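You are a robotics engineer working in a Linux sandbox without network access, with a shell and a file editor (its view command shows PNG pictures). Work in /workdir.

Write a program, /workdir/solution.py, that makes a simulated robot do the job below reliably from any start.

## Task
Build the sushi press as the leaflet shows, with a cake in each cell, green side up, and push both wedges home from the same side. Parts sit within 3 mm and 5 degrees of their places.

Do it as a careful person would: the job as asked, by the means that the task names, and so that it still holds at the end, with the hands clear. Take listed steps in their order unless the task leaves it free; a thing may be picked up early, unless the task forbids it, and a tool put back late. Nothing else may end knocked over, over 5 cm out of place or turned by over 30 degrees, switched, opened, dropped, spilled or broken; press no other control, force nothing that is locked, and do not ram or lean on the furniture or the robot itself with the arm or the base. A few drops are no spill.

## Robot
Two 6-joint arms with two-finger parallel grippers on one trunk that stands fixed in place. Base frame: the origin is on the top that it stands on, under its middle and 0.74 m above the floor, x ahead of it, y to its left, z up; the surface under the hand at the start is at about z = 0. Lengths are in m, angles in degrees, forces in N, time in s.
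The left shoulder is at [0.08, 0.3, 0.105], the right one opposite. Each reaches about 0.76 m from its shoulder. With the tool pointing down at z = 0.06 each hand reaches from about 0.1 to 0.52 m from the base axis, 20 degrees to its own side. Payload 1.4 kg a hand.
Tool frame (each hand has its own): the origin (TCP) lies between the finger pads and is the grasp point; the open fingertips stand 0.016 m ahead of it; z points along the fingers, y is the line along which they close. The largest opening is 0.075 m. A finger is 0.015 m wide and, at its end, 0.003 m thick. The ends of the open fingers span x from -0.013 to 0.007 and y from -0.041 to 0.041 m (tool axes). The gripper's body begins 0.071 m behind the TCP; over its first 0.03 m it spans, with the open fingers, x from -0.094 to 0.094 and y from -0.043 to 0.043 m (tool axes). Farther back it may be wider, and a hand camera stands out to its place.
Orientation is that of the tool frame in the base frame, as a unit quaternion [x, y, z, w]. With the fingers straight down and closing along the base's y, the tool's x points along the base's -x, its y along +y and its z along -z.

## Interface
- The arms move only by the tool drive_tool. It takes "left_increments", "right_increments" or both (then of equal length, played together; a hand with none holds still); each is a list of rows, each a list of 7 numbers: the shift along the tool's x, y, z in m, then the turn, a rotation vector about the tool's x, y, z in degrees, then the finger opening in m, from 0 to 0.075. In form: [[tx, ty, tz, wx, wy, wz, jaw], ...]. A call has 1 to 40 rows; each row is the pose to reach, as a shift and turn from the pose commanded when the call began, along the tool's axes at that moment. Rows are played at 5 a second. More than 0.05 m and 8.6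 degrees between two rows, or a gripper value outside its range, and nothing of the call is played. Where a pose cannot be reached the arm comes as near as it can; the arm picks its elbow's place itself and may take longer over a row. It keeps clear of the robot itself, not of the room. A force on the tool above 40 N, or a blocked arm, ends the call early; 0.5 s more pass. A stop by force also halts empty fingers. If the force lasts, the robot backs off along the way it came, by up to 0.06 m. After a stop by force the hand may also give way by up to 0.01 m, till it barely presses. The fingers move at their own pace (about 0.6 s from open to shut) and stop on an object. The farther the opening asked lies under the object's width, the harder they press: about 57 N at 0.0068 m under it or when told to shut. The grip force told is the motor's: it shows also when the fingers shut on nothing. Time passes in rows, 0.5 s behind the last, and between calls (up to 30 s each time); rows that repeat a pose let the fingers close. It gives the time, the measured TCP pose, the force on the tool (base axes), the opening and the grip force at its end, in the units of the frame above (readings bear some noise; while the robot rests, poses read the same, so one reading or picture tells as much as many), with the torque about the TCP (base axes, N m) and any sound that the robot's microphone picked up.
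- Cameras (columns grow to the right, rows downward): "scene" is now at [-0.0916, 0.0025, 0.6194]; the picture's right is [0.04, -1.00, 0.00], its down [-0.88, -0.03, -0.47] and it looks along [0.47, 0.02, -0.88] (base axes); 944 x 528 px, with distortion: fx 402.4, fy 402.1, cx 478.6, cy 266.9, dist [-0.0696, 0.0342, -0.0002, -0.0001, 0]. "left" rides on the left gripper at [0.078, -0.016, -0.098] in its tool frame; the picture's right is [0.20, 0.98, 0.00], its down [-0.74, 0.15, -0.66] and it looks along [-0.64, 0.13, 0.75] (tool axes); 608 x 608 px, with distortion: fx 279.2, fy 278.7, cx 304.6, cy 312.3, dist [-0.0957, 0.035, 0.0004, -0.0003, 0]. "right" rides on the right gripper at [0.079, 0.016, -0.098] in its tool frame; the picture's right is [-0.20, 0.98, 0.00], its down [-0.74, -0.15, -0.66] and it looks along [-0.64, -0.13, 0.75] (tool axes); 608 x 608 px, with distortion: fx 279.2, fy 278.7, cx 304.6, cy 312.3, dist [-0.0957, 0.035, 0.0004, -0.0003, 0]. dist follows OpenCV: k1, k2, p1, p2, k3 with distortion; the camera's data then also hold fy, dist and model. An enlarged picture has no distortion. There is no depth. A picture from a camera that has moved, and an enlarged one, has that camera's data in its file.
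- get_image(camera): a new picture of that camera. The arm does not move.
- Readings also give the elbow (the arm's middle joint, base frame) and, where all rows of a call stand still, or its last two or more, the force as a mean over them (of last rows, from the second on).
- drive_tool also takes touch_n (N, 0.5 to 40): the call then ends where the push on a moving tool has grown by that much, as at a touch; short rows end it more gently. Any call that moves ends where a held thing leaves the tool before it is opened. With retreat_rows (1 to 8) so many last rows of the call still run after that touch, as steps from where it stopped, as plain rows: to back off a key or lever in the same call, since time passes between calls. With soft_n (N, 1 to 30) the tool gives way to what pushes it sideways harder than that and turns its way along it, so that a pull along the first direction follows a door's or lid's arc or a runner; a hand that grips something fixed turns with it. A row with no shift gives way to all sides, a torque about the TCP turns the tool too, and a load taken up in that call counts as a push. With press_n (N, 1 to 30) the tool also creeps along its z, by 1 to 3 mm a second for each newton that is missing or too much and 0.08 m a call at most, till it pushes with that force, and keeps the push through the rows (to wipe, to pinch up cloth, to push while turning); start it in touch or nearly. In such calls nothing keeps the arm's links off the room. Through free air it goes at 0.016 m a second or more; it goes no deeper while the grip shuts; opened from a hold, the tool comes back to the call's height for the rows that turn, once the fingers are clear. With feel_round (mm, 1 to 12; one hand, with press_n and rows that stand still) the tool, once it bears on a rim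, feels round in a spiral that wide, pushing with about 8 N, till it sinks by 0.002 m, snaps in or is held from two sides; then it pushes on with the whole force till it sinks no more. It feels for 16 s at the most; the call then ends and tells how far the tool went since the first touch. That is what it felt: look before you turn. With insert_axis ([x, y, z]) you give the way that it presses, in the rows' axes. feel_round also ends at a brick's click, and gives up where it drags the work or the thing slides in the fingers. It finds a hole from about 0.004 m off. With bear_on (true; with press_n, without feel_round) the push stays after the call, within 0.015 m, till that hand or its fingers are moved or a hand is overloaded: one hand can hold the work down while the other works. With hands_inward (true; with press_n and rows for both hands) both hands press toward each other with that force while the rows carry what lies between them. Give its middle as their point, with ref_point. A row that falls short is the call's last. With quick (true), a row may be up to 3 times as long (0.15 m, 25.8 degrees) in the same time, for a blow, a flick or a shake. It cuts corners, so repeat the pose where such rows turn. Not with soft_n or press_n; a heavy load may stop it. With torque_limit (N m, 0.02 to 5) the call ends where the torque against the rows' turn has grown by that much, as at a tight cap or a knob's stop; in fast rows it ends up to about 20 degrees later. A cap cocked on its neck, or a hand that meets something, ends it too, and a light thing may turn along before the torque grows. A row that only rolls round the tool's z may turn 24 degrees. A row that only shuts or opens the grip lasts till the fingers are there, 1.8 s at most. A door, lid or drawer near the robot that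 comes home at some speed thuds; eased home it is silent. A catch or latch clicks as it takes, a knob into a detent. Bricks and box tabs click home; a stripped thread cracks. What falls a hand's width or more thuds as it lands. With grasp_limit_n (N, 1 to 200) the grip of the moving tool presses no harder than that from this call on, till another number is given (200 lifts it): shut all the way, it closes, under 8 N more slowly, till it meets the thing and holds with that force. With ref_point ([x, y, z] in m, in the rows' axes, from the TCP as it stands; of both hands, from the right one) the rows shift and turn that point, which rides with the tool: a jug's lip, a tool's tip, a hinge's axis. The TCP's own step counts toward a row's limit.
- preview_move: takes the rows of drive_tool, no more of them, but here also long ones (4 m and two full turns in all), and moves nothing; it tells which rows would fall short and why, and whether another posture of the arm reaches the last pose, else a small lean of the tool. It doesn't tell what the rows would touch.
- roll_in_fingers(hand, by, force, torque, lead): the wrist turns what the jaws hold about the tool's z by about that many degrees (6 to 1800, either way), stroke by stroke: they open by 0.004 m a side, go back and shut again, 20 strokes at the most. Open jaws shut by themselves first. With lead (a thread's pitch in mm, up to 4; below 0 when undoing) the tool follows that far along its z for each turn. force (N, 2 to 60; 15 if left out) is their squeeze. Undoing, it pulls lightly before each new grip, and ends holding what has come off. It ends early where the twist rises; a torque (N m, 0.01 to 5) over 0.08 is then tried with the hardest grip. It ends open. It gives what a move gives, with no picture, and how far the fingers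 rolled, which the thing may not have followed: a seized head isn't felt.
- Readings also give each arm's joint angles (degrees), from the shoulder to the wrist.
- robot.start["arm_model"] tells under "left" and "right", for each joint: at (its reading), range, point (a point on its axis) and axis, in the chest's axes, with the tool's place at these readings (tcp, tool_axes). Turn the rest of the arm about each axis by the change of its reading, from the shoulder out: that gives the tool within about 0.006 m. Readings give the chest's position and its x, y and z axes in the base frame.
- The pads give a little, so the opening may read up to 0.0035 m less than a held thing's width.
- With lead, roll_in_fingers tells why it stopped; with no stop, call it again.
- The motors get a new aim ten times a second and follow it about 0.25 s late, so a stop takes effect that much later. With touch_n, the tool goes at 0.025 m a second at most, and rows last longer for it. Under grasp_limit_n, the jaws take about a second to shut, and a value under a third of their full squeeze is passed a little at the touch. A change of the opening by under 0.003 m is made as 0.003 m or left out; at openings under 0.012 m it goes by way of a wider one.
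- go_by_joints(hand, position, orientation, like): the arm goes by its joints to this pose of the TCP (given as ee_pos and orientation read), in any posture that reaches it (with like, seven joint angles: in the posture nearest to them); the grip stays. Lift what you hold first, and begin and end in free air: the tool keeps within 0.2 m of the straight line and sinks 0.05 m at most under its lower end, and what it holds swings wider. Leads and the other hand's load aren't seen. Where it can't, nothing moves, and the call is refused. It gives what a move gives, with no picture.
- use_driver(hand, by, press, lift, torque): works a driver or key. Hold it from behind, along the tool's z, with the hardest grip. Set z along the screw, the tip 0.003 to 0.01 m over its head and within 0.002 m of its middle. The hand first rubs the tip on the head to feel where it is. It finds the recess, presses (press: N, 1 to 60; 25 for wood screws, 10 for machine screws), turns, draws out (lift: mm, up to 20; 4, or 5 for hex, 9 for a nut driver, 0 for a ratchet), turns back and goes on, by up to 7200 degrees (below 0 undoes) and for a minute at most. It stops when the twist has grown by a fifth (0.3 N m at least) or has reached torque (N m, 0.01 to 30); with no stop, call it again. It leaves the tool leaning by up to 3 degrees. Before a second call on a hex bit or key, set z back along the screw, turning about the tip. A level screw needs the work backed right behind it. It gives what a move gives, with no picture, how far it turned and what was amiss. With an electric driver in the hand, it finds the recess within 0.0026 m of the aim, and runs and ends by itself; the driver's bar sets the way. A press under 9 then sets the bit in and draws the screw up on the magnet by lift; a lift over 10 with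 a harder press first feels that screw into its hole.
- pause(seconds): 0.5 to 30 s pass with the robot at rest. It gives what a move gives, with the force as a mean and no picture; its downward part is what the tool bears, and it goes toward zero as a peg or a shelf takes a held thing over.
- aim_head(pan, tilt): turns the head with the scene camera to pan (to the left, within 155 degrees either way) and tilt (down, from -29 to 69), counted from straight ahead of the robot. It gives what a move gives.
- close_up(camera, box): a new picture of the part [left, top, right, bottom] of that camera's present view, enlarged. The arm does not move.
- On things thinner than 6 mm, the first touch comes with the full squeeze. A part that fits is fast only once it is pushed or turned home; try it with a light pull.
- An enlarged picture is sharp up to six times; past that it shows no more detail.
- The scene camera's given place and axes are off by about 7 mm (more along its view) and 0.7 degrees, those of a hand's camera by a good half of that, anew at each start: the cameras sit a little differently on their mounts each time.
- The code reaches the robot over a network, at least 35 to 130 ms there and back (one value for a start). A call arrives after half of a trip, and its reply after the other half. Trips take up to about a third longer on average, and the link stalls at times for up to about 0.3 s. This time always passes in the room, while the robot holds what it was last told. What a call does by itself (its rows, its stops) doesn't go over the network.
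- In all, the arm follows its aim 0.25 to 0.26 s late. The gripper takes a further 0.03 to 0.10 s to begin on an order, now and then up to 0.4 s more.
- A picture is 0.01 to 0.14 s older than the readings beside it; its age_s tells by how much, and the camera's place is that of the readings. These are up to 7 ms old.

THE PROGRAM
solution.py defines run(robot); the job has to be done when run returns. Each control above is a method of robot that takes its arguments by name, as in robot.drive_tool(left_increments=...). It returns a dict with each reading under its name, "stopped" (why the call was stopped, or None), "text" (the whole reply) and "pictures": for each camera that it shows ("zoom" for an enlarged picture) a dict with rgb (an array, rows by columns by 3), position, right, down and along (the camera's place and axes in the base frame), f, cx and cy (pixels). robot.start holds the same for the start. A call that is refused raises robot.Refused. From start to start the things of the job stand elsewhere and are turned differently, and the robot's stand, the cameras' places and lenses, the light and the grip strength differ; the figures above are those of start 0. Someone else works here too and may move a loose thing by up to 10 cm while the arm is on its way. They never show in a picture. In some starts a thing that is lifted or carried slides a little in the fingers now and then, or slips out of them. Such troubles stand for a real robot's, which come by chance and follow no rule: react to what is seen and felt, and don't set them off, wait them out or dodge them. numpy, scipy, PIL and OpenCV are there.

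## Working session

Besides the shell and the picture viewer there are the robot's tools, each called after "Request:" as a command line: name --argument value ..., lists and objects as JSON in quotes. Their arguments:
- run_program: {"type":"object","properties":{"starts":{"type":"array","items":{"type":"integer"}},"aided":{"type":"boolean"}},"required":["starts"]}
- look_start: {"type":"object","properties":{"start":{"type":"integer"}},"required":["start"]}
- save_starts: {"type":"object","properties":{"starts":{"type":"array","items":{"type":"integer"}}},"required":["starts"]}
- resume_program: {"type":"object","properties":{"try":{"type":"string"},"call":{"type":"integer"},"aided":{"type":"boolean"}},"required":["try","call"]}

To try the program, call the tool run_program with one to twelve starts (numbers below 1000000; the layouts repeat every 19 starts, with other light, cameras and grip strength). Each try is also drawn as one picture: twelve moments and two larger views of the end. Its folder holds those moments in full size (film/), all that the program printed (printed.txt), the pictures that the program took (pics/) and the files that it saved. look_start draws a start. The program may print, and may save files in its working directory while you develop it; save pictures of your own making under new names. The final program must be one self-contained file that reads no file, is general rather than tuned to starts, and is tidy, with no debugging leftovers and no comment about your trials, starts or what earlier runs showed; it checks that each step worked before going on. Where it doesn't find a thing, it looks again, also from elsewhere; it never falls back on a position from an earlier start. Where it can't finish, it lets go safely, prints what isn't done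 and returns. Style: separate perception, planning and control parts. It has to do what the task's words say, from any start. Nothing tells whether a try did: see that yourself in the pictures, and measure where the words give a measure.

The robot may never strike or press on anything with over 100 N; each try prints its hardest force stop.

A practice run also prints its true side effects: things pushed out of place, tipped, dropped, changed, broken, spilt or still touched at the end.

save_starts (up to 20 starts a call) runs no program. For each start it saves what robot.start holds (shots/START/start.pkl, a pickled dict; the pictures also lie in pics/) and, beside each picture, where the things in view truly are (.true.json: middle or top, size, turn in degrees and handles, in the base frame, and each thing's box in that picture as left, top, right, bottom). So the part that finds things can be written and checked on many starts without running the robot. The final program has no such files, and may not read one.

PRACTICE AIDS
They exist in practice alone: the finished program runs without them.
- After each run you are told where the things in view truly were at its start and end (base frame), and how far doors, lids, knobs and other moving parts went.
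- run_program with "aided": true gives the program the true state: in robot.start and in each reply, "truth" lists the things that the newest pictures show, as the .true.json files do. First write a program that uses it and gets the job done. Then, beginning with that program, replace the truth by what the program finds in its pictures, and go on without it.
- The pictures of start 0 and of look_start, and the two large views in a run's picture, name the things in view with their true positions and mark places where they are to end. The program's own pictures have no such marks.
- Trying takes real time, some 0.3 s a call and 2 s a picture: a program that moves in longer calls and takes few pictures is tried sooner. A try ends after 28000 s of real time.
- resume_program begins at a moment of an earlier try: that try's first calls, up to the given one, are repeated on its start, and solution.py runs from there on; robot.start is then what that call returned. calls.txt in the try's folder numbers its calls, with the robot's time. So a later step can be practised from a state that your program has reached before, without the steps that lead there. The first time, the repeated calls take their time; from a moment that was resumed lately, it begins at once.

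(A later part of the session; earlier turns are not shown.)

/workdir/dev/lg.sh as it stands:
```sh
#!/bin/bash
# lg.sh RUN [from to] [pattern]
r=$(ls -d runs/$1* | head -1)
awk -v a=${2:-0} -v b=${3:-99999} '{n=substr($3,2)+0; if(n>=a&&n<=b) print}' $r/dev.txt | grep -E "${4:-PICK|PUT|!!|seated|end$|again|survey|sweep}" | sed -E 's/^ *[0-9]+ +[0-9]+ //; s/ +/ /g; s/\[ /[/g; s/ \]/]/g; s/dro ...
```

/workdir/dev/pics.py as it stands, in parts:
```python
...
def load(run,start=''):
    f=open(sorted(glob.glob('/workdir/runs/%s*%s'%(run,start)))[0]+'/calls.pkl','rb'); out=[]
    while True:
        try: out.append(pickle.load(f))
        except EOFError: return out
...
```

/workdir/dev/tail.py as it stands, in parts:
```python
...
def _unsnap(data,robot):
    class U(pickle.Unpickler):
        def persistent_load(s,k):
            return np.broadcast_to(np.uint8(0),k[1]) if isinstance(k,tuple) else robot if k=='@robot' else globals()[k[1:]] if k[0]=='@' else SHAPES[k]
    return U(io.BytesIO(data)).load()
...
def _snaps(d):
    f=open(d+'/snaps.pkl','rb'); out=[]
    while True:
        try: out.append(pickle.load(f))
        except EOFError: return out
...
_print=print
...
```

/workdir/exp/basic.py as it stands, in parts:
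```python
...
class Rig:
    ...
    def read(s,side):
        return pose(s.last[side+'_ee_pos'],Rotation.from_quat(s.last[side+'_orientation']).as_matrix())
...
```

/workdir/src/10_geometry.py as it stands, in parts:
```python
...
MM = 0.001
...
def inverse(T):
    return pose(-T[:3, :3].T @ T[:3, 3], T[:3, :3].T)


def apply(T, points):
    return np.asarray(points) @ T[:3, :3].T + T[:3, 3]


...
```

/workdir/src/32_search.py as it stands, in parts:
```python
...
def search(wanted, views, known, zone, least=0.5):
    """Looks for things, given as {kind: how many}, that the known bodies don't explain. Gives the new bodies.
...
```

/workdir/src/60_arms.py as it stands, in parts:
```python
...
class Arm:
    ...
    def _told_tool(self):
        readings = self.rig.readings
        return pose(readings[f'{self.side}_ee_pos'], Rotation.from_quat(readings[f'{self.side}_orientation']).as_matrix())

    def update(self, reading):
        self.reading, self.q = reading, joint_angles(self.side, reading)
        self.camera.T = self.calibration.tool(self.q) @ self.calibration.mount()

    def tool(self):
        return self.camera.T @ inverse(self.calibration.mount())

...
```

```bash
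cd /workdir && W=135 dev/lg.sh 027_start5 480 999 "seated|shut|PICK|!!|feel|press" | tail -42; W=135 dev/lg.sh 027_start6 490 999 "seated"
```

```text
#484 press right True 0.73/441 cam moved [-0.5 0.6 0.4 0. 0.3 0.2] mount [-2.9 1.4 0.5] sd [0.5 0.7 0.6]
#485 feel_to left 0.8 [-0.5 -0.6 -0.4] 0.2 deg
#486 feel_to left 2.0 [-1.3 -0.2 -1.5] 0.4 deg
#488 feel_to left 1.7 [0.5 -1.6 -0.3] 0.4 deg
#491 press right True 0.74/598 cam moved [-0. -0.2 -0.6 -0. 0.2 -0.1] mount [-2.9 1.4 0.5] sd [0.5 0.7 0.6]
#491 seated True 0.81/180 [0.8 -5.5 0.6] TRUE [-0.3 -6. 1.3] 6.2 deg err [-5. -3.8 -0.7] yaw -88/-88 tilt 6/7
#495 press right True 0.63/1391 cam moved [-0. -0.5 0.7 -0.1 0. 0.2] mount [-2.9 1.4 0.5] sd [0.5 0.6 0.6]
#495 seated True 0.78/198 [0.8 -5.6 0.5] TRUE [-0.3 -6. 1.3] 6.2 deg err [-5. -3.8 -0.7] yaw -88/-88 tilt 6/7
#497 press right True 0.68/1986 cam moved [0.1 -0. -0.1 -0. -0. -0.] mount [-2.9 1.4 0.5] sd [0.5 0.6 0.6]
#498 feel_to left 1.0 [0.8 -0.6 -0.] 0.2 deg
#500 shut {'grasp_limit_n': 15.0} w 57.0 N 0.1
#502 shut {'grasp_limit_n': 15.0} w 54.0 N 0.0
#503 shut {'grasp_limit_n': 15.0} w 48.0 N 0.0
#504 shut {'grasp_limit_n': 15.0} w 44.9 N 0.3
#508 press right True 0.65/1413 cam moved [0.8 0.5 0.6 -0.1 0.1 -0.2] mount [-2.8 1.5 0.5] sd [0.5 0.6 0.6]
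#508 seated True 0.69/226 [0.6 -0.2 -0.1] TRUE [-0.1 -0. 0.3] 1.1 deg err [-5.7 -3.5 -0.3] yaw -88/-88 tilt 1/0
#514 press left True 0.55/1297 cam moved [1. -1.3 -0. -0.1 0.1 -0.1] mount [-4.5 1.1 -6.2] sd [0.5 0.6 0.6]
#514 seated True 0.70/224 [0.6 -4.3 0.7] TRUE [-0.4 -4.5 1.3] 6.5 deg err [-3.2 -3.7 -0.5] yaw -88/-88 tilt 6/6
#516 press left True 0.61/1808 cam moved [0.2 -0.3 0.1 -0.1 -0. -0.1] mount [-4.4 1. -6.3] sd [0.5 0.6 0.6]
#517 feel_to left 2.4 [-2. 0.2 -1.4] 0.4 deg
#519 shut {'grasp_limit_n': 15.0} w 56.8 N 0.0
#520 shut {'grasp_limit_n': 15.0} w 53.8 N 0.0
#521 shut {'grasp_limit_n': 15.0} w 47.9 N 0.3
#522 shut {'grasp_limit_n': 15.0} w 44.9 N 0.0
#526 press left True 0.57/1309 cam moved [-0. -0.1 -0.1 0. 0.1 0.1] mount [-4.4 0.9 -6.3] sd [0.5 0.6 0.6]
#526 seated True 0.67/222 [0.4 0.4 -0.] TRUE [-0.2 0.5 0.3] 0.9 deg err [-3.5 -3.4 -0.3] yaw -88/-88 tilt 1/0
#531 press right True 0.62/1334 cam moved [-0.6 -0.6 -0.2 0.1 -0.1 0.3] mount [-2.8 1.5 0.5] sd [0.5 0.6 0.6]
#531 seated True 0.68/227 [0.5 -0.2 -0.1] TRUE [-0.1 -0. 0.3] 1.0 deg err [-5.7 -3.4 -0.3] yaw -88/-88 tilt 1/0
#533 !! The press is built.
#507 seated True 0.74/173 [0.2 -4.8 0.7] TRUE [0. -4.8 1.3] 5.9 deg err [-15.4 -4.4 -0.5] yaw -91/-89 tilt 6/6
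#511 seated True 0.68/244 [0.3 -4.7 0.6] TRUE [0. -4.8 1.3] 4.7 deg err [-15.3 -4.5 -0.6] yaw -91/-89 tilt 5/6
#524 seated True 0.65/245 [0.4 -0.3 -0.] TRUE [0. -0.8 0.3] 0.4 deg err [-15. -4.6 -0.3] yaw -91/-90 tilt 0/0
#530 seated True 0.72/197 [0. -6.2 0.6] TRUE [0. -6.8 1.3] 6.4 deg err [-11.6 -4.2 -0.7] yaw -90/-89 tilt 6/7
#543 seated True 0.67/227 [0. -0.3 0.] TRUE [0. -0.8 0.3] 0.8 deg err [-11.6 -4.3 -0.2] yaw -91/-90 tilt 1/0
#548 seated True 0.68/212 [0.4 -0.6 -0.] TRUE [0. -0.8 0.3] 0.5 deg err [-15.2 -4.6 -0.3] yaw -91/-90 tilt 0/0
```

```bash
cd /workdir && ls runs/027_start4 runs | head -20; W=150 dev/lg.sh 027_start4 260 440 "seated|shut|PICK|PUT|!!|held|again|loose" | tail -60
```

```text
runs:
002_start3
003_start10
004_start3
005_start6
006_start6
007_start6
008_start6
009_start0
010_start1
011_start1
012_start1
013_start1
014_start1
015_start1
016_start1
017_start1
018_start1
019_start1
020_start1
#260 shut {'grasp_limit_n': 2.0} w 46.2 N 1.8
#262 held True 0.84/249 moved [0.6 0.6 0.5 0.3 -0. 0.] w 46.2 err [6.4 2. 0.9] yaw 125/125 tilt 0/0
#263 PUT right w50 tilt 15 cam-low jaw 60 g0.0 c0.7 drop 0.025 at [388.7 43.7 89.6]
#264 drive right 5 [-12.4 2. -47.1] {} F [-1.7 -1.2 -1.8] w 35.0 stopped in row 1 (right hand): the held thing left the tool; the comma 
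#264 !! left cake: the cake has slipped from the fingers.
#267 find again True [498.7 -170.4 24.1] err [6.7 2.6 1.1] yaw 125/124 tilt 1/0
#275 PICK left cake right w50 tilt 16 cam-low jaw 68 g1.1 c0.0 at [490.2 -157.8 45.] 
#280 loose cake True 0.24/330 moved [0.7 0. 0. -0.9 -0.9 0.4] cam [-0.8 -0.2 -0.4 -0.2 -0.1 -0.1] err [6.2 2.8 1.1] yaw 125/124 tilt 0/0
#285 shut {'grasp_limit_n': 2.0} w 45.2 N 2.2
#287 held True 0.86/239 moved [-0.7 0.7 0.5 0.2 -0. -0.1] w 45.2 err [5.8 2.6 1.6] yaw 125/125 tilt 0/0
#288 PUT right w50 tilt 15 cam-low jaw 60 g0.0 c0.5 drop 0.022 at [388.8 41.9 87.2]
#292 held True 0.75/238 moved [0.1 0. -0. -0.2 -0.4 0.] w 45.1 err [3. 1. 2.] yaw -92/-92 tilt 1/0
#294 held True 0.75/242 moved [0.2 -0. 0.1 -0.1 -0.5 -0.] w 45.1 err [3. -0.1 1.] yaw -92/-92 tilt 1/0
#296 held True 0.75/242 moved [-0.2 0. -0. -0. 0.3 0.] w 45.1 err [3.6 -1.2 1.1] yaw -92/-92 tilt 0/0
#299 held True 0.83/207 moved [0.4 -0. -0.6 0.2 0.3 -0.3] w 45.1 err [4.3 -1.6 1.6] yaw -92/-92 tilt 1/1
#302 seated True 0.96/177 [-0.8 -1.1 1.6] TRUE [-3. -1.1 0.2] 0.7 deg err [4.5 -0.8 1.4] yaw -92/-93 tilt 0/0
#302 PICK right cake right w50 tilt 15 cam-low jaw 68 g0.9 c0.0 at [239.8 -469.4 35.9] 
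#307 loose cake True 0.24/329 moved [-0.8 -0. 0.2 -0. 0.1 -0.1] cam [-1.7 -1.1 -0.2 -0.1 -0.1 -0.1] err [8. -0.8 -0.] yaw 71/-109 tilt 0/0
#312 shut {'grasp_limit_n': 2.0} w 46.6 N 1.4
#313 drive right 3 [-4.7 0.7 -14.8] {} F [-0.1 0. 0.1] w 38.1 stopped in row 3 (right hand): the held thing left the tool; the comma 
#314 held True 0.47/205 moved [10.1 0.3 4.6 1. 6.1 0.3] w 38.1 err [11.5 8.1 8.4] yaw 70/-109 tilt 6/0
#315 PUT right w50 tilt 21 cam-low jaw 60 g0.0 c0.2 drop 0.022 at [385.5 -49.1 94.3]
#316 !! right cake: the cake has slipped from the fingers.
#319 find again True [237.9 -470.1 14.7] err [7.9 -0.1 -0.3] yaw 71/-109 tilt 0/0
#325 PICK right cake right w50 tilt 0 jaw 68 g0.7 c0.0 at [241.6 -459.2 32.9] 
#330 loose cake True 0.24/329 moved [-0.1 -0.1 0.3 -0.1 -0.1 -0.2] cam [-1.3 -0.6 -0.2 -0.3 -0. -0.1] err [7.9 -0.2 -0.] yaw 71/-109 tilt 0/0
#335 shut {'grasp_limit_n': 2.0} w 45.4 N 2.1
#336 drive right 3 [-0.2 0.7 -14.7] {} F [2.6 -2.3 0.3] w 35.5 stopped in row 3 (right hand): the held thing left the tool; the comma 
#336 !! right cake: the cake has slipped from the fingers.
#339 find again True [237.5 -471.1 14.8] err [6.5 -1.1 -0.2] yaw 71/-109 tilt 0/0
#345 PICK right cake right w50 tilt 15 cam-low jaw 68 g1.1 c0.0 at [233.9 -481.6 36.] 
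#352 loose cake True 0.24/329 moved [-0.2 -0.2 -0. -0.1 -0.1 0.2] cam [-1.2 -0.2 -0.6 -0.3 -0.1 0.1] err [6.5 -1.4 -0.2] yaw 72/-109 tilt 0/0
#359 shut {'grasp_limit_n': 2.0} w 42.3 N 4.3
#361 held True 0.61/243 moved [1. 0.5 0.3 -0.4 0.2 -0.2] w 42.3 err [8. -0.7 -0.4] yaw 72/-109 tilt 0/0
#362 PUT right w50 tilt 15 cam-low jaw 60 g0.0 c0.7 drop 0.025 at [385.6 -43.3 89.4]
#368 held True 0.71/205 moved [0.1 0. -0.2 0.5 -0.3 0.1] w 42.3 err [4.2 0.6 0.2] yaw -92/88 tilt 0/1
#373 held True 0.71/155 moved [-0.1 0.1 0.9 -0.8 0.8 -0.2] w 39.8 err [3.2 -5. 7.3] yaw -92/88 tilt 2/47
#376 seated True 0.39/187 [1.1 0.5 -0.8] TRUE [1. 1. 12.2] 4.1 deg err [4.3 1.3 -13.] yaw -91/88 tilt 4/61
#376 PICK lid right w16 tilt 15 cam-low jaw 42 g1.1 c0.0 at [349.5 -254.4 52.9] 
#380 loose lid True 0.75/767 moved [-0.4 0.6 -0. 0.1 -0.2 0.1] cam [-0.6 1.6 0.6 -0.1 0.1 0.2] err [6.2 0.2 -0.2] yaw 90/-90 tilt 0/0
#385 shut {'grasp_limit_n': 40.0} w 15.5 N 33.8
#387 held True 0.76/517 moved [0.4 0.7 0.1 0.4 -0.2 -0.1] w 15.5 err [6.4 0.6 0.4] yaw 90/-90 tilt 1/0
#388 PUT right w16 tilt 15 cam-low jaw 26 g0.0 c0.9 drop 0.0 at [387.1 2.3 102.4]
#395 held True 0.73/522 moved [-0.1 -0. -0.3 0.4 1.8 -0.4] w 15.5 err [4.3 1.7 0.9] yaw 88/-92 tilt 2/3
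#397 held True 0.70/521 moved [0. 0. 0. -0. 0.1 -0.] w 15.5 err [5.4 1.2 -0.3] yaw 88/-92 tilt 1/2
#399 held True 0.72/522 moved [-0. 0. -0. -0. -0. -0.] w 15.5 err [5.3 1.2 -0.4] yaw 88/-92 tilt 1/2
#401 held True 0.71/524 moved [0. 0. 0. -0. 0. -0.] w 15.5 err [5.4 1.3 0.1] yaw 88/-93 tilt 1/2
#403 PUT right w16 tilt 17 cam-low jaw 32 g0.0 c0.8 at [195.6 -3.3 44.1]
#407 held True 0.66/518 moved [0. -0.1 0.1 -0.1 -0. 0.1] w 15.5 err [4.5 -0.8 -1.2] yaw -0/179 tilt 1/1
#412 PICK lid right w16 tilt 15 cam-low jaw 42 g1.1 c0.0 at [194.4 -0.8 45.] 
#416 loose lid True 0.74/766 moved [0.4 -1.7 -0.3 -0. -0. -1.] cam [0.6 0.8 -1. -0.1 0.1 0.1] err [4.9 -0.5 -0.3] yaw -1/178 tilt 0/0
#421 shut {'grasp_limit_n': 40.0} w 15.5 N 33.9
#423 held True 0.69/513 moved [0.5 0.3 -0. 0.1 0.4 -0.2] w 15.5 err [5.2 -0.5 -0.2] yaw -1/178 tilt 1/0
#424 PUT right w16 tilt 15 cam-low jaw 26 g0.0 c0.8 drop 0.0 at [386.8 0.6 102.7]
#428 held True 0.72/515 moved [0.2 0.2 -0.4 0.5 -0.5 -0.2] w 15.5 err [5.7 1.5 0.3] yaw 88/-92 tilt 0/1
#435 seated False 0.45/744 [-0. -0. -0.] TRUE [-1. 1. 9.] 0.0 deg err [3.7 0.4 -9.] yaw 88/-92 tilt 0/7
#439 seated False 0.43/876 [-0. -0. -0.] TRUE [-1. 1. 9.] 0.0 deg err [3.7 0.4 -9.] yaw 88/-92 tilt 0/7
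```

```bash
cd /workdir; ls runs/027_start4; cat > dev/cg.py <<'EOF'
exec(open('/workdir/dev/off.py').read())
_log=open('/dev/null','w')
import re
for d in sorted(sum((glob.glob('/workdir/runs/%s*'%r) for r in sys.argv[1:]),[])):
    txt=open(d+'/dev.txt').read().split('\n'); sn=_snaps(d)
    calls=load(d.split('/')[-1]); first=sn[0][0] if calls[0][2]['time_s']>0 else 0
    for i,l in enumerate(txt):
        if "shut {'grasp_limit_n': " in l and float(re.search(r"n': ([\d.]+)",l)[1])<7:
            n=int(re.search(r'#(\d+)',l)[1]); s=[x for x in sn if x[0]<=n and x[1]=='fit_loose'][-1]
            job,(arm,body),tr=_unsnap(s[2],None)
            p=[x for x in txt[:i] if 'PICK' in x][-1]; rep=calls[n-first][2]; arm.rig.readings.update(rep); arm.update(arm._told_tool())
            G=inverse(body.T)@arm.tool(); tip=apply(G,np.array([(7,0,16),(-4,0,16)])*MM)/MM
            nxt=[x for x in txt[i:] if '!!' in x or 'seated' in x][0]
            ws=[round(calls[k-first][2][arm.side+'_gripper_width']/MM,1) for k in range(n-1,n+2) if calls[k-first][0]=='drive_tool']
            _print(d[-10:],n,'tips x',tip[:,0].round(),'z',tip[:,2].round(),'ax',np.abs(G[:3,1]).argmax(),ws,'N',rep[arm.side+'_gripper_force'],nxt.split('#')[1][:52] if '!!' in nxt else 'ok')
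EOF
python3 dev/cg.py 019 020 021 026 027
```

```text
14-## Control facts (run 009): stiffness ~2.3 N/mm; settle +-0.5 mm; touch_n=4 stops at contact; rows relative to *reading* (stateless). Park q=(+-115,5,5,75,0,0), head (-3,58) sees nearly all.
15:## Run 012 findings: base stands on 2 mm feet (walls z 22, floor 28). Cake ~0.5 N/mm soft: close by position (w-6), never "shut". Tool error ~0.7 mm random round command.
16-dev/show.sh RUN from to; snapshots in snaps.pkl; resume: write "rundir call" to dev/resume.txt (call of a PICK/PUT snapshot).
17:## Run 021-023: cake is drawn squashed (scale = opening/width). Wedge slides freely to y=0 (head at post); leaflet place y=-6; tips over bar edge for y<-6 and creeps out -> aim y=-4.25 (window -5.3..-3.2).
calls.pkl
calls.txt
dev.txt
film
film.png
ov
pics
printed.txt
snaps.pkl
solution.py
020_start1 286 tips x [2. 1.] z [16. 19.] ax 0 [41.3, 41.3, 41.3] N 1.8 ok
020_start1 316 tips x [ -4. -15.] z [21. 24.] ax 1 [46.9, 46.9, 38.3] N 2.0 320 !! middle cake: the cake has slipped from the fi
020_start1 366 tips x [ -7. -17.] z [18. 21.] ax 1 [46.5, 46.5, 46.5] N 2.2 377 !! The middle cake stuck 22 mm short of its plac
020_start1 435 tips x [10. 21.] z [18. 21.] ax 1 [43.9, 43.6, 43.6] N 2.7 446 !! The middle cake stuck 22 mm short of its plac
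021_start1 286 tips x [2. 2.] z [14. 16.] ax 0 [41.3, 41.3, 41.3] N 0.8 ok
021_start1 309 tips x [-4.  7.] z [13. 16.] ax 1 [43.9, 43.9, 43.9] N 2.4 ok
021_start1 340 tips x [22. 11.] z [23. 23.] ax 1 [42.9, 42.9, 42.9] N 3.6 ok
026_start2 343 tips x [ 6. -5.] z [18. 18.] ax 1 [43.7, 43.7, 43.7] N 3.1 ok
026_start2 369 tips x [20.  9.] z [18. 18.] ax 1 [43.5, 43.5, 43.5] N 3.0 ok
026_start2 538 tips x [-13.  -2.] z [19. 19.] ax 1 [45.4, 45.4, 42.0] N 2.6 ok
027_start4 237 tips x [ 9. 19.] z [16. 19.] ax 1 [43.7, 43.7, 43.7] N 3.1 ok
027_start4 260 tips x [18.  7.] z [21. 24.] ax 1 [46.2, 46.2, 46.2] N 1.8 264 !! left cake: the cake has slipped from the fing
027_start4 285 tips x [18.  7.] z [20. 22.] ax 1 [45.2, 45.2, 45.2] N 2.2 ok
027_start4 312 tips x [ 2. -8.] z [21. 24.] ax 1 [46.6, 46.6, 38.1] N 1.4 316 !! right cake: the cake has slipped from the fin
027_start4 335 tips x [18.  7.] z [17. 17.] ax 1 [45.4, 45.4, 35.5] N 2.1 336 !! right cake: the cake has slipped from the fin
027_start4 359 tips x [ -8. -19.] z [18. 21.] ax 1 [42.3, 42.3, 42.3] N 4.3 ok
027_start5 250 tips x [0. 0.] z [17. 20.] ax 0 [41.4, 41.4, 41.4] N 1.4 ok
027_start5 276 tips x [ -9. -20.] z [14. 16.] ax 1 [49.8, 49.8, 38.2] N 1.6 280 !! left cake: the cake did not come up with the 
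027_start5 307 tips x [-4.  6.] z [18. 21.] ax 1 [46.3, 46.3, 46.3] N 1.4 ok
027_start5 333 tips x [19.  8.] z [18. 18.] ax 1 [44.0, 44.0, 44.0] N 2.6 ok
027_start6 269 tips x [-18.  -7.] z [20. 23.] ax 1 [43.5, 43.5, 43.5] N 3.0 ok
027_start6 309 tips x [-2.  9.] z [17. 19.] ax 1 [41.0, 41.0, 41.0] N 5.6 ok
027_start6 337 tips x [ 4. -7.] z [22. 24.] ax 1 [44.9, 44.9, 44.9] N 1.9 ok
```

```bash
cd /workdir && wc -l src/*.py && cat src/70_job.py
```

```text
    96 src/10_geometry.py
   131 src/20_solids.py
    43 src/22_robot_shapes.py
   108 src/24_shapes.py
   403 src/30_vision.py
   227 src/32_search.py
   117 src/34_world.py
   131 src/40_kinematics.py
   194 src/50_space.py
    97 src/52_grips.py
   305 src/54_routes.py
   165 src/60_arms.py
   281 src/62_eyes.py
   435 src/70_job.py
  2733 total
## Control facts (run 009): stiffness ~2.3 N/mm; settle +-0.5 mm; touch_n=4 stops at contact; rows relative to *reading* (stateless). Park q=(+-115,5,5,75,0,0), head (-3,58) sees nearly all.
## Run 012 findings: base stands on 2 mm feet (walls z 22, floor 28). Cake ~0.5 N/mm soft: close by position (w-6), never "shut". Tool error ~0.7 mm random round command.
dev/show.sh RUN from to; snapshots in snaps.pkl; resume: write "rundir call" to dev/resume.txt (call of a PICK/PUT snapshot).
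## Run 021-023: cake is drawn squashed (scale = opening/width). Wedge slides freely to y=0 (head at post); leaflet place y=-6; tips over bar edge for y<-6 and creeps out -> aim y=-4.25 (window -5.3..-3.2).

# ======================================================================================
# Control: the job
# ======================================================================================
FOLDED = np.array([0, 0, 0, 70, 0, 0]) * DEG
SQUEEZE, GENTLE_SQUEEZE, SOFT_SQUEEZE = 40.0, 15.0, 2.0
GROPING = (0, 0, 2.5, -2.5, 5, -5)
MOVES_PER_SLOT, PUSHES = 10, 4


class Job:
    """Builds the press slot by slot, and looks after each step whether it worked."""

    def __init__(self, robot):
        self.rig, self.world = Rig(robot), World()
        self.arms = {side: Arm(self.rig, side) for side in SIDES}
        self.calibrations = {side: arm.calibration for side, arm in self.arms.items()}
        self.eyes = Eyes(self.rig, self.arms, self.world)

    # ---------------------------------------------------------------- getting about
    def mover(self, arm):
        others = [node for other in self.arms.values() if other is not arm for node in other.nodes()]
        return arm.mover(Space(self.world.obstacles(without=arm.held) + others))

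    def travel(self, arm, q):
        margins = (10 * MM, 5 * MM) if arm.calibrated else (24 * MM, 14 * MM)
        path = self.mover(arm).path(arm.q, q, margins)
        if path is None:
            raise Trouble(f'no free way for the {arm.side} arm')
        arm.follow(path)

    def park(self, arm):
        if travel(arm.q, PARKED[arm.side]) > 30 * MM:
            self.travel(arm, PARKED[arm.side])

    def use(self, side):
        """Gets the other arm out of the way and this one ready."""
        arm = self.arms[side]
        for other in self.arms.values():
            if other is not arm:
                self.park(other)
        if not arm.calibrated:
            self.calibrate(arm)
        return arm

    def calibrate(self, arm):
        """Looks at the press from postures that tell most about where the arm truly is."""
        base, good = self.world.base, 0
        arm.set_jaw(WIDEST)
        postures = self.mover(arm).viewpoints(base.T[:3, 3] + 0.04 * Z, (0.2, 0.32), [], 60)
        while good < 5:
            if len(postures) < 8 - good:
                raise Trouble(f'the {arm.side} camera does not make out the press')
            gains = [np.linalg.slogdet(arm.calibration.expected_camera(q)[1])[1] - 2 * travel(arm.q, q) for q in postures]
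            self.travel(arm, postures.pop(int(np.argmax(gains))))
            view = self.eyes.hand_view(arm, base.corners() if good > 1 else None, 10 * MM)
            good += self.eyes.fit_press(arm, [view])
        arm.calibrated = True

    # ---------------------------------------------------------------- finding things
    def prepare(self):
        for arm in self.arms.values():
            arm.follow([arm.q, FOLDED, PARKED[arm.side]])
        pan = self.rig.readings['head pan, tilt'][0]
        for change in (0, 15, -15, 35, -35):
            self.eyes.aim_head(pan + change)
            wide = self.eyes.find_base()
            if wide:
                self.sweep(self.eyes.survey(wide))
                return
        raise Trouble('the base of the press is not to be seen')

    def survey(self, kind):
        for arm in self.arms.values():
            self.park(arm)
        self.sweep(self.eyes.survey(), kind)

    def sweep(self, wide, needed=None):
        """Searches with the hands' cameras for missing parts where the scene camera could not see; for a needed kind, everywhere."""
        grid = np.stack(np.meshgrid(*[np.arange(*span, 0.02) for span in self.world.zone()], [0.02], indexing='ij'), -1)[:, :, 0]
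        spots = grid.reshape(-1, 3)
        weights = np.where(wide.inside(wide.project(spots), 10) & wide.unhidden(spots, self.world.bodies), 1.0, 8.0)
        weights[(spots[:, 0] < 0.04) | ~in_sight(spots.mean(0) + 100 * Z, spots, self.world.obstacles()[1:], 0.0)] = 0.0
        if self.world.lost_at is not None:
            weights *= 1 + 30 * (np.linalg.norm((spots - self.world.lost_at)[:, :2], axis=1) < 0.06)
        for _ in range(14):
            urgent = needed and self.lacks(needed)
            if not self.world.missing(RESTS) or self.holder() or not (urgent or (weights > 1).sum() > 12):
                return
            target = spots[(ndimage.gaussian_filter(weights.reshape(grid.shape[:2]), 3).ravel() * (weights > 0)).argmax()]
            weights[np.linalg.norm(spots - target, axis=1) < 0.05] = 0.0
            arm = self.use('left' if target[1] > 0 else 'right')
            if self.turn_camera_to(arm, target):
                view = self.eyes.search_missing(arm)
                near = np.linalg.norm(spots - arm.camera.T[:3, 3], axis=1) < 0.42
                weights[near & view.inside(view.project(spots), 50) & view.unhidden(spots, self.world.bodies)] = 0.0

    def lacks(self, kind):
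        """Whether no part of that kind is known to lie about, or one of them has been lost."""
        lost = self.world.lost_at is not None and self.world.missing([kind])
        return bool(lost) or not any(body.kind == kind for body in self.world.loose())

    def turn_camera_to(self, arm, target, without=None):
        """Takes the hand to a new place from which its camera sees a point; False if there is none."""
        self.back_off(arm)
        arm.set_jaw(WIDEST)
        postures = self.mover(arm).viewpoints(target, (0.17, 0.3), self.world.obstacles(without)[1:], 12)
        postures = [q for q in postures if travel(arm.q, q) > 60 * MM]
        if postures:
            self.travel(arm, min(postures, key=lambda q: travel(arm.q, q)))
        return bool(postures)

    # ---------------------------------------------------------------- taking a part
    def pick(self, slot):
        choice = choose_part(self.world, self.calibrations, slot)
        if choice is None:
            raise Trouble(f'no {slot.kind} can be taken')
        router, visit = choice
        arm, body = self.use(visit.side), router.body
        self.hover(arm, visit.T, visit)
        if not self.eyes.fit_loose(arm, body):
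            self.eyes.find_again(arm, body)
            return
        if slot.has_taken(self.world.base, body):
            self.world.seat(slot, body)
            slot.visit = visit
            return
        planned, visit = visit, router.take(arm.side, visit.grip, body.T)
        if visit is None or np.greater(distance(visit.T, planned.T), (9 * MM, 12 * DEG)).any():
            return
        self.grasp(arm, body, visit)

    def back_off(self, arm):
        way = self.mover(arm).way_out(arm.q, 20 * MM)
        if way:
            arm.follow(way)

    def grasp(self, arm, body, visit):
        grip = visit.grip
        arm.jaw = visit.jaw
        body.failed_grips += (grip.T,)
        arm.slide(moved(visit.T, visit.away))
        arm.feel_to(moved(visit.T, 4 * MM * unit(visit.away)), LIGHT_TOUCH)
        if arm.feel_to(visit.T, LIGHT_TOUCH) > 3 * MM:
            arm.slide(moved(visit.T, visit.away))
            raise Trouble(f'the fingers met something on their way to the {body.kind}')
        arm.set_jaw(0.0, grasp_limit_n=SOFT_SQUEEZE if body.kind == 'cake' else SQUEEZE)
        if not least_width(body.kind, grip.width) < arm.width() < grip.width + 3 * MM:
            arm.set_jaw(max(visit.jaw, min(arm.width() + 6 * MM, WIDEST)))
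            arm.slide(moved(visit.T, visit.away))
            raise Trouble(f'the fingers did not close on the {body.kind} as they should')
        arm.take_hold(body, grip)
        height = body.middle()[2]
        arm.slide(moved(arm.tool(), FIRST_LIFT * Z))
        seen = self.eyes.fit_held(arm, [self.eyes.hand_view(arm, body.corners(), 10 * MM)])
        if body.middle()[2] < height + FIRST_LIFT / 2:
            self.release(arm, visit)
            raise Trouble(f'the {body.kind} did not come up with the fingers')
        body.failed_grips = body.failed_grips[:-1]
        if seen and body.kind != 'cake' and not grip.askew.any():
            self.eyes.learn_from_grip(arm, grip)

    # ---------------------------------------------------------------- putting it down
    def put(self, arm, slot):
        if not self.eyes.check_press():
            raise Trouble('the press is not where it was')
        router = Router(self.world, self.calibrations, arm.held, slot)
        visit = router.next_visit(arm.side, arm.grip())
        if visit is None:
            raise Trouble(f'no place for the {arm.held.kind} as it is held')
        if visit.drop is None:
            self.set_down(arm, visit)
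        else:
            self.insert(arm, slot, router, visit)

    def carry_to(self, arm, part):
        self.travel(arm, arm.calibration.joints(part @ arm.grip().T))

    def look_at_held(self, arm, *points):
        """Fits the held part anew and gives the hand's view. The bar's ends show only in the scene camera."""
        views = [self.eyes.hand_view(arm, np.vstack([arm.held.corners(), *points]), 15 * MM)]
        if arm.held.kind == 'bar':
            views.append(self.eyes.scene_view(arm.held.corners(), 15 * MM))
        self.eyes.fit_held(arm, views)
        return views[0]

    def release(self, arm, visit):
        arm.let_go(visit.jaw)
        if arm.slide(moved(arm.tool(), visit.away)):
            raise Trouble('the opened hand is caught')

    def set_down(self, arm, visit):
        body = arm.held
        self.carry_to(arm, moved(visit.part, 25 * MM * Z))
        self.look_at_held(arm)
        arm.slide(moved(visit.part, 12 * MM * Z) @ arm.grip().T)
        arm.feel_to(moved(visit.part, -3 * MM * Z) @ arm.grip().T, LIGHT_TOUCH)
        self.release(arm, visit)
        body.T = self.world.ground().resting_prior(body, 1, 1).mean
        body.rested += (body.T,)

    def insert(self, arm, slot, router, visit):
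        body, base = arm.held, self.world.base
        home = inverse(base.T) @ moved(visit.part, -visit.drop * router.way)

        def part_at(out):
            return base.T @ moved(home, out * slot.way)
        self.carry_to(arm, part_at(slot.clear))
        self.align(arm, part_at(slot.clear), part_at(0))
        visit = router.seat(arm.side, arm.grip())
        if visit is None or distance(visit.part, part_at(0))[1] > 1:
            return
        mouth = slot.entry + 5 * MM
        if slot.clear > mouth + 10 * MM:
            arm.feel_to(part_at(mouth) @ arm.grip().T, LIGHT_TOUCH)
            self.align(arm, part_at(mouth), part_at(0))
        for attempt, aside in enumerate(GROPING):
            unsure = aside * (0.6 if body.kind == 'wedge' else 1) * MM * unit(np.cross(arm.tool()[:3, 1], router.way))
            if attempt:
                arm.slide(part_at(mouth) @ arm.grip().T)
                self.eyes.check_press()
                self.align(arm, moved(part_at(mouth), unsure), part_at(0))
            if body.kind == 'wedge':
                entered = self.thread(arm, moved(part_at(slot.entry - 8 * MM), unsure), part_at(visit.drop))
            else:
                entered = self.lower(arm, moved(part_at(visit.drop), unsure), not visit.drop)
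            if body.kind == 'cake' and self.has_slid(arm):
                print(f'The {slot.name} has slid in the fingers.')
                break
            if entered:
                self.release(arm, visit)
                self.world.seat(slot, body)
                slot.visit = visit
                self.confirm(arm, slot)
                return
            print(f'The {slot.name} stuck short of its place.')
        arm.slide(moved(arm.tool(), (part_at(slot.clear) - body.T)[:3, 3]))

    def lower(self, arm, part, to_rest):
        """Lowers the held part to a pose, and a little beyond if it is to come to rest there; False if it sticks."""
        beyond = 1.5 * MM * to_rest
        force = LIGHT_TOUCH if arm.held.kind in ('cake', 'lid') else FIRM_TOUCH
        arm.feel_to(moved(part, -beyond * Z) @ arm.grip().T, force)
        return arm.held.T[2, 3] - part[2, 3] < 2.5 * MM

    def thread(self, arm, begun, home):
        """Puts a wedge's tip into its post and pushes it on; False if the tip missed. The light press yields to a miss unfelt."""
        arm.feel_to(begun @ arm.grip().T, LIGHT_TOUCH)
        seen = self.eyes.fit_pushed_press(arm, self.look_at_held(arm, apply(home, arm.held.shape.corners)))
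        if not seen or (inverse(arm.held.T) @ begun)[1, 3] > 4.5 * MM:
            return False
        arm.feel_to(home @ arm.grip().T, LIGHT_TOUCH)
        return True

    def has_slid(self, arm):
        before = arm.held.corners()
        self.look_at_held(arm)
        return np.linalg.norm(arm.held.corners() - before, axis=1).max() > 4 * MM

    def align(self, arm, part, home):
        """Brings the held part to a pose by the press, as the hand's camera sees them both."""
        corners = arm.held.shape.corners
        for _ in range(4):
            view = self.look_at_held(arm, apply(home, corners))
            if not self.eyes.fit_press(arm, [view]) and not self.eyes.fit_press(arm, [self.eyes.hand_view(arm)]):
                raise Trouble('the press does not show where it should')
            error = np.linalg.norm(arm.held.corners() - apply(part, corners), axis=1).max()
            if error > 0.6 * MM:
                arm.feel_to(part @ arm.grip().T, FIRM_TOUCH)
            if error < 2.5 * MM:
                return

    def inspect(self, arm, slot):
        """Fits a part that was let go in its slot, if need be also from elsewhere; False if it doesn't show."""
        body, seen = slot.body, False
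        for attempt in range(3):
            self.world.seat(slot, body)
            if not attempt or self.turn_camera_to(arm, body.middle() + body.shape.centre[2] * Z, body):
                seen = self.eyes.fit_seated(arm, slot, slot.visit.drop or 0.0)
            if seen and (attempt or slot.has_taken(self.world.base, body)):
                break
        return seen

    def confirm(self, arm, slot):
        """Looks whether the part has gone into its place; if not, it counts as loose again."""
        body, seen = slot.body, self.inspect(arm, slot)
        if seen and slot.has_taken(self.world.base, body):
            if body.kind != 'wedge':
                self.world.seat(slot, body)
            return True
        print(f'The {slot.name} does not sit in its place.')
        slot.body = None
        body.ride_on(None)
        if not seen:
            self.world.forget(body)
        return False

    # ---------------------------------------------------------------- the wedges
    def drive_home(self, slot):
        """Looks at a wedge in its post and pushes it to its depth; True if it was there already."""
        base, further, visit = self.world.base, 0.0, wedge_squeeze(self.world, self.calibrations, slot)
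        arm = self.use(visit.side)
        self.hover(arm, visit.T, visit)
        for push in range(PUSHES):
            if not self.confirm(arm, slot):
                return False
            if slot.holds(base, slot.body):
                return push == 0
            depth = slot.offset(base, slot.body)[0][1]
            further -= np.clip(depth / 2, -1 * MM, 1 * MM) * bool(push)
            if depth > PLAY['wedge'][0][1] * MM:
                self.draw_back(self.use(slot.visit.side), slot)
            visit = wedge_squeeze(self.world, self.calibrations, slot, further)
            arm = self.use(visit.side)
            self.squeeze_in(arm, slot, visit)
        self.confirm(arm, slot)
        return False

    def squeeze_in(self, arm, slot, visit):
        behind = min(0.0, slot.offset(self.world.base, slot.body)[0][1] + 9 * MM) * visit.part[:3, 1]
        self.hover(arm, moved(visit.T, behind), visit)
        self.eyes.fit_press(arm, [self.eyes.hand_view(arm, slot.body.corners(), 60 * MM)], without=slot.body)
        if arm.feel_to(moved(visit.T, behind), LIGHT_TOUCH) < 4 * MM:
            arm.slide(visit.T)
            for jaw in visit.grip.width + np.array([12, 8, 4, 0]) * MM:
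                arm.set_jaw(jaw, grasp_limit_n=GENTLE_SQUEEZE)
            arm.set_jaw(visit.jaw)
        arm.slide(moved(arm.tool(), visit.away))
        self.eyes.check_press()

    def draw_back(self, arm, slot):
        """Takes a wedge that has gone too deep by the head again, and leaves it short of its place."""
        body, visit = slot.body, slot.visit
        taking, way = body.T @ shift(y=-3 * MM) @ visit.grip.T, slot.offset(self.world.base, body)[0][1] + slot.drops[0]
        self.hover(arm, taking, visit)
        arm.feel_to(taking, LIGHT_TOUCH)
        arm.set_jaw(0.0, grasp_limit_n=GENTLE_SQUEEZE)
        if abs(arm.width() - visit.grip.width) < 2 * MM:
            arm.slide(moved(arm.tool(), -way * body.T[:3, 1]))
            body.T = body.T @ shift(y=-way)
        arm.set_jaw(visit.jaw)
        arm.slide(moved(arm.tool(), visit.away))

    def hover(self, arm, T, visit):
        """Brings the hand, opened as for the visit, to where it would set out for a pose."""
        if abs(arm.jaw - visit.jaw) > 1 * MM:
            self.back_off(arm)
            arm.set_jaw(visit.jaw)
        if distance(arm.tool(), moved(T, visit.away))[0] > 20 * MM or distance(arm.tool(), T)[1] > 10 * DEG:
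            self.travel(arm, arm.calibration.joints(moved(T, visit.away)))
        else:
            arm.slide(moved(T, visit.away))

    # ---------------------------------------------------------------- the whole
    def holder(self):
        return next((arm for arm in self.arms.values() if arm.held), None)

    def recover(self, slot):
        """Finds out anew where things are after something went wrong."""
        for arm in self.arms.values():
            if arm.has_lost_hold():
                body = arm.part_with()
                self.back_off(arm)
                arm.set_jaw(WIDEST)
                self.eyes.find_again(arm, body)
        self.survey(slot.kind)
        if not self.holder() and self.lacks(slot.kind):
            raise Trouble(f'a {slot.kind} is not to be found')

    def fill(self, slot):
        troubled = False
        for _ in range(MOVES_PER_SLOT):
            try:
                if troubled or (not self.holder() and self.lacks(slot.kind)):
                    self.recover(slot)
                troubled = False
                if self.holder():
                    self.put(self.holder(), slot)
                else:
                    self.pick(slot)
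            except Trouble as trouble:
                print(f'{slot.name}: {trouble}.')
                troubled = True
            if slot.body:
                self.world.lost_at = None
                return True
        return False

    def build(self):
        """Fills the slots in their order. Work on one wedge can loosen the other, so they are seen to in turn."""
        self.prepare()
        wedges = [slot for slot in self.world.slots if slot.kind == 'wedge']
        for round_ in range(1, 2 * PUSHES):
            if not all(slot.body or self.fill(slot) for slot in self.world.slots):
                return
            try:
                if self.drive_home(wedges[round_ % 2]) and round_ > 1 and not self.world.unfinished():
                    return
            except Trouble as trouble:
                print(f'Pushing a wedge home: {trouble}.')

    def unload(self, arm):
        """Lays the held part on the table or, if no place is found there, on whatever is under it."""
        slot = next(slot for slot in self.world.slots if slot.kind == arm.held.kind)
        visit = Router(self.world, self.calibrations, arm.held, slot).relay(arm.side, arm.grip())[1]
        if visit:
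            self.set_down(arm, visit)
        else:
            arm.feel_to(moved(arm.tool(), -arm.held.corners()[:, 2].min() * Z), LIGHT_TOUCH)
            arm.let_go(min(arm.width() + 10 * MM, WIDEST))

    def leave(self):
        """Empties both hands and takes them clear."""
        for arm in sorted(self.arms.values(), key=lambda arm: arm.held is None):
            for _ in range(3):
                try:
                    if arm.has_lost_hold():
                        arm.part_with()
                    if arm.held:
                        self.unload(arm)
                    self.park(arm)
                    break
                except Trouble as trouble:
                    print(f'Clearing the {arm.side} hand: {trouble}.')


def run(robot):
    job = Job(robot)
    try:
        job.build()
    except Trouble as trouble:
        print(f'Giving up: {trouble}.')
    job.leave()
    undone = [slot.name for slot in job.world.unfinished()]
    print('Not in place: ' + ', '.join(undone) + '.' if undone else 'The press is built.')
```

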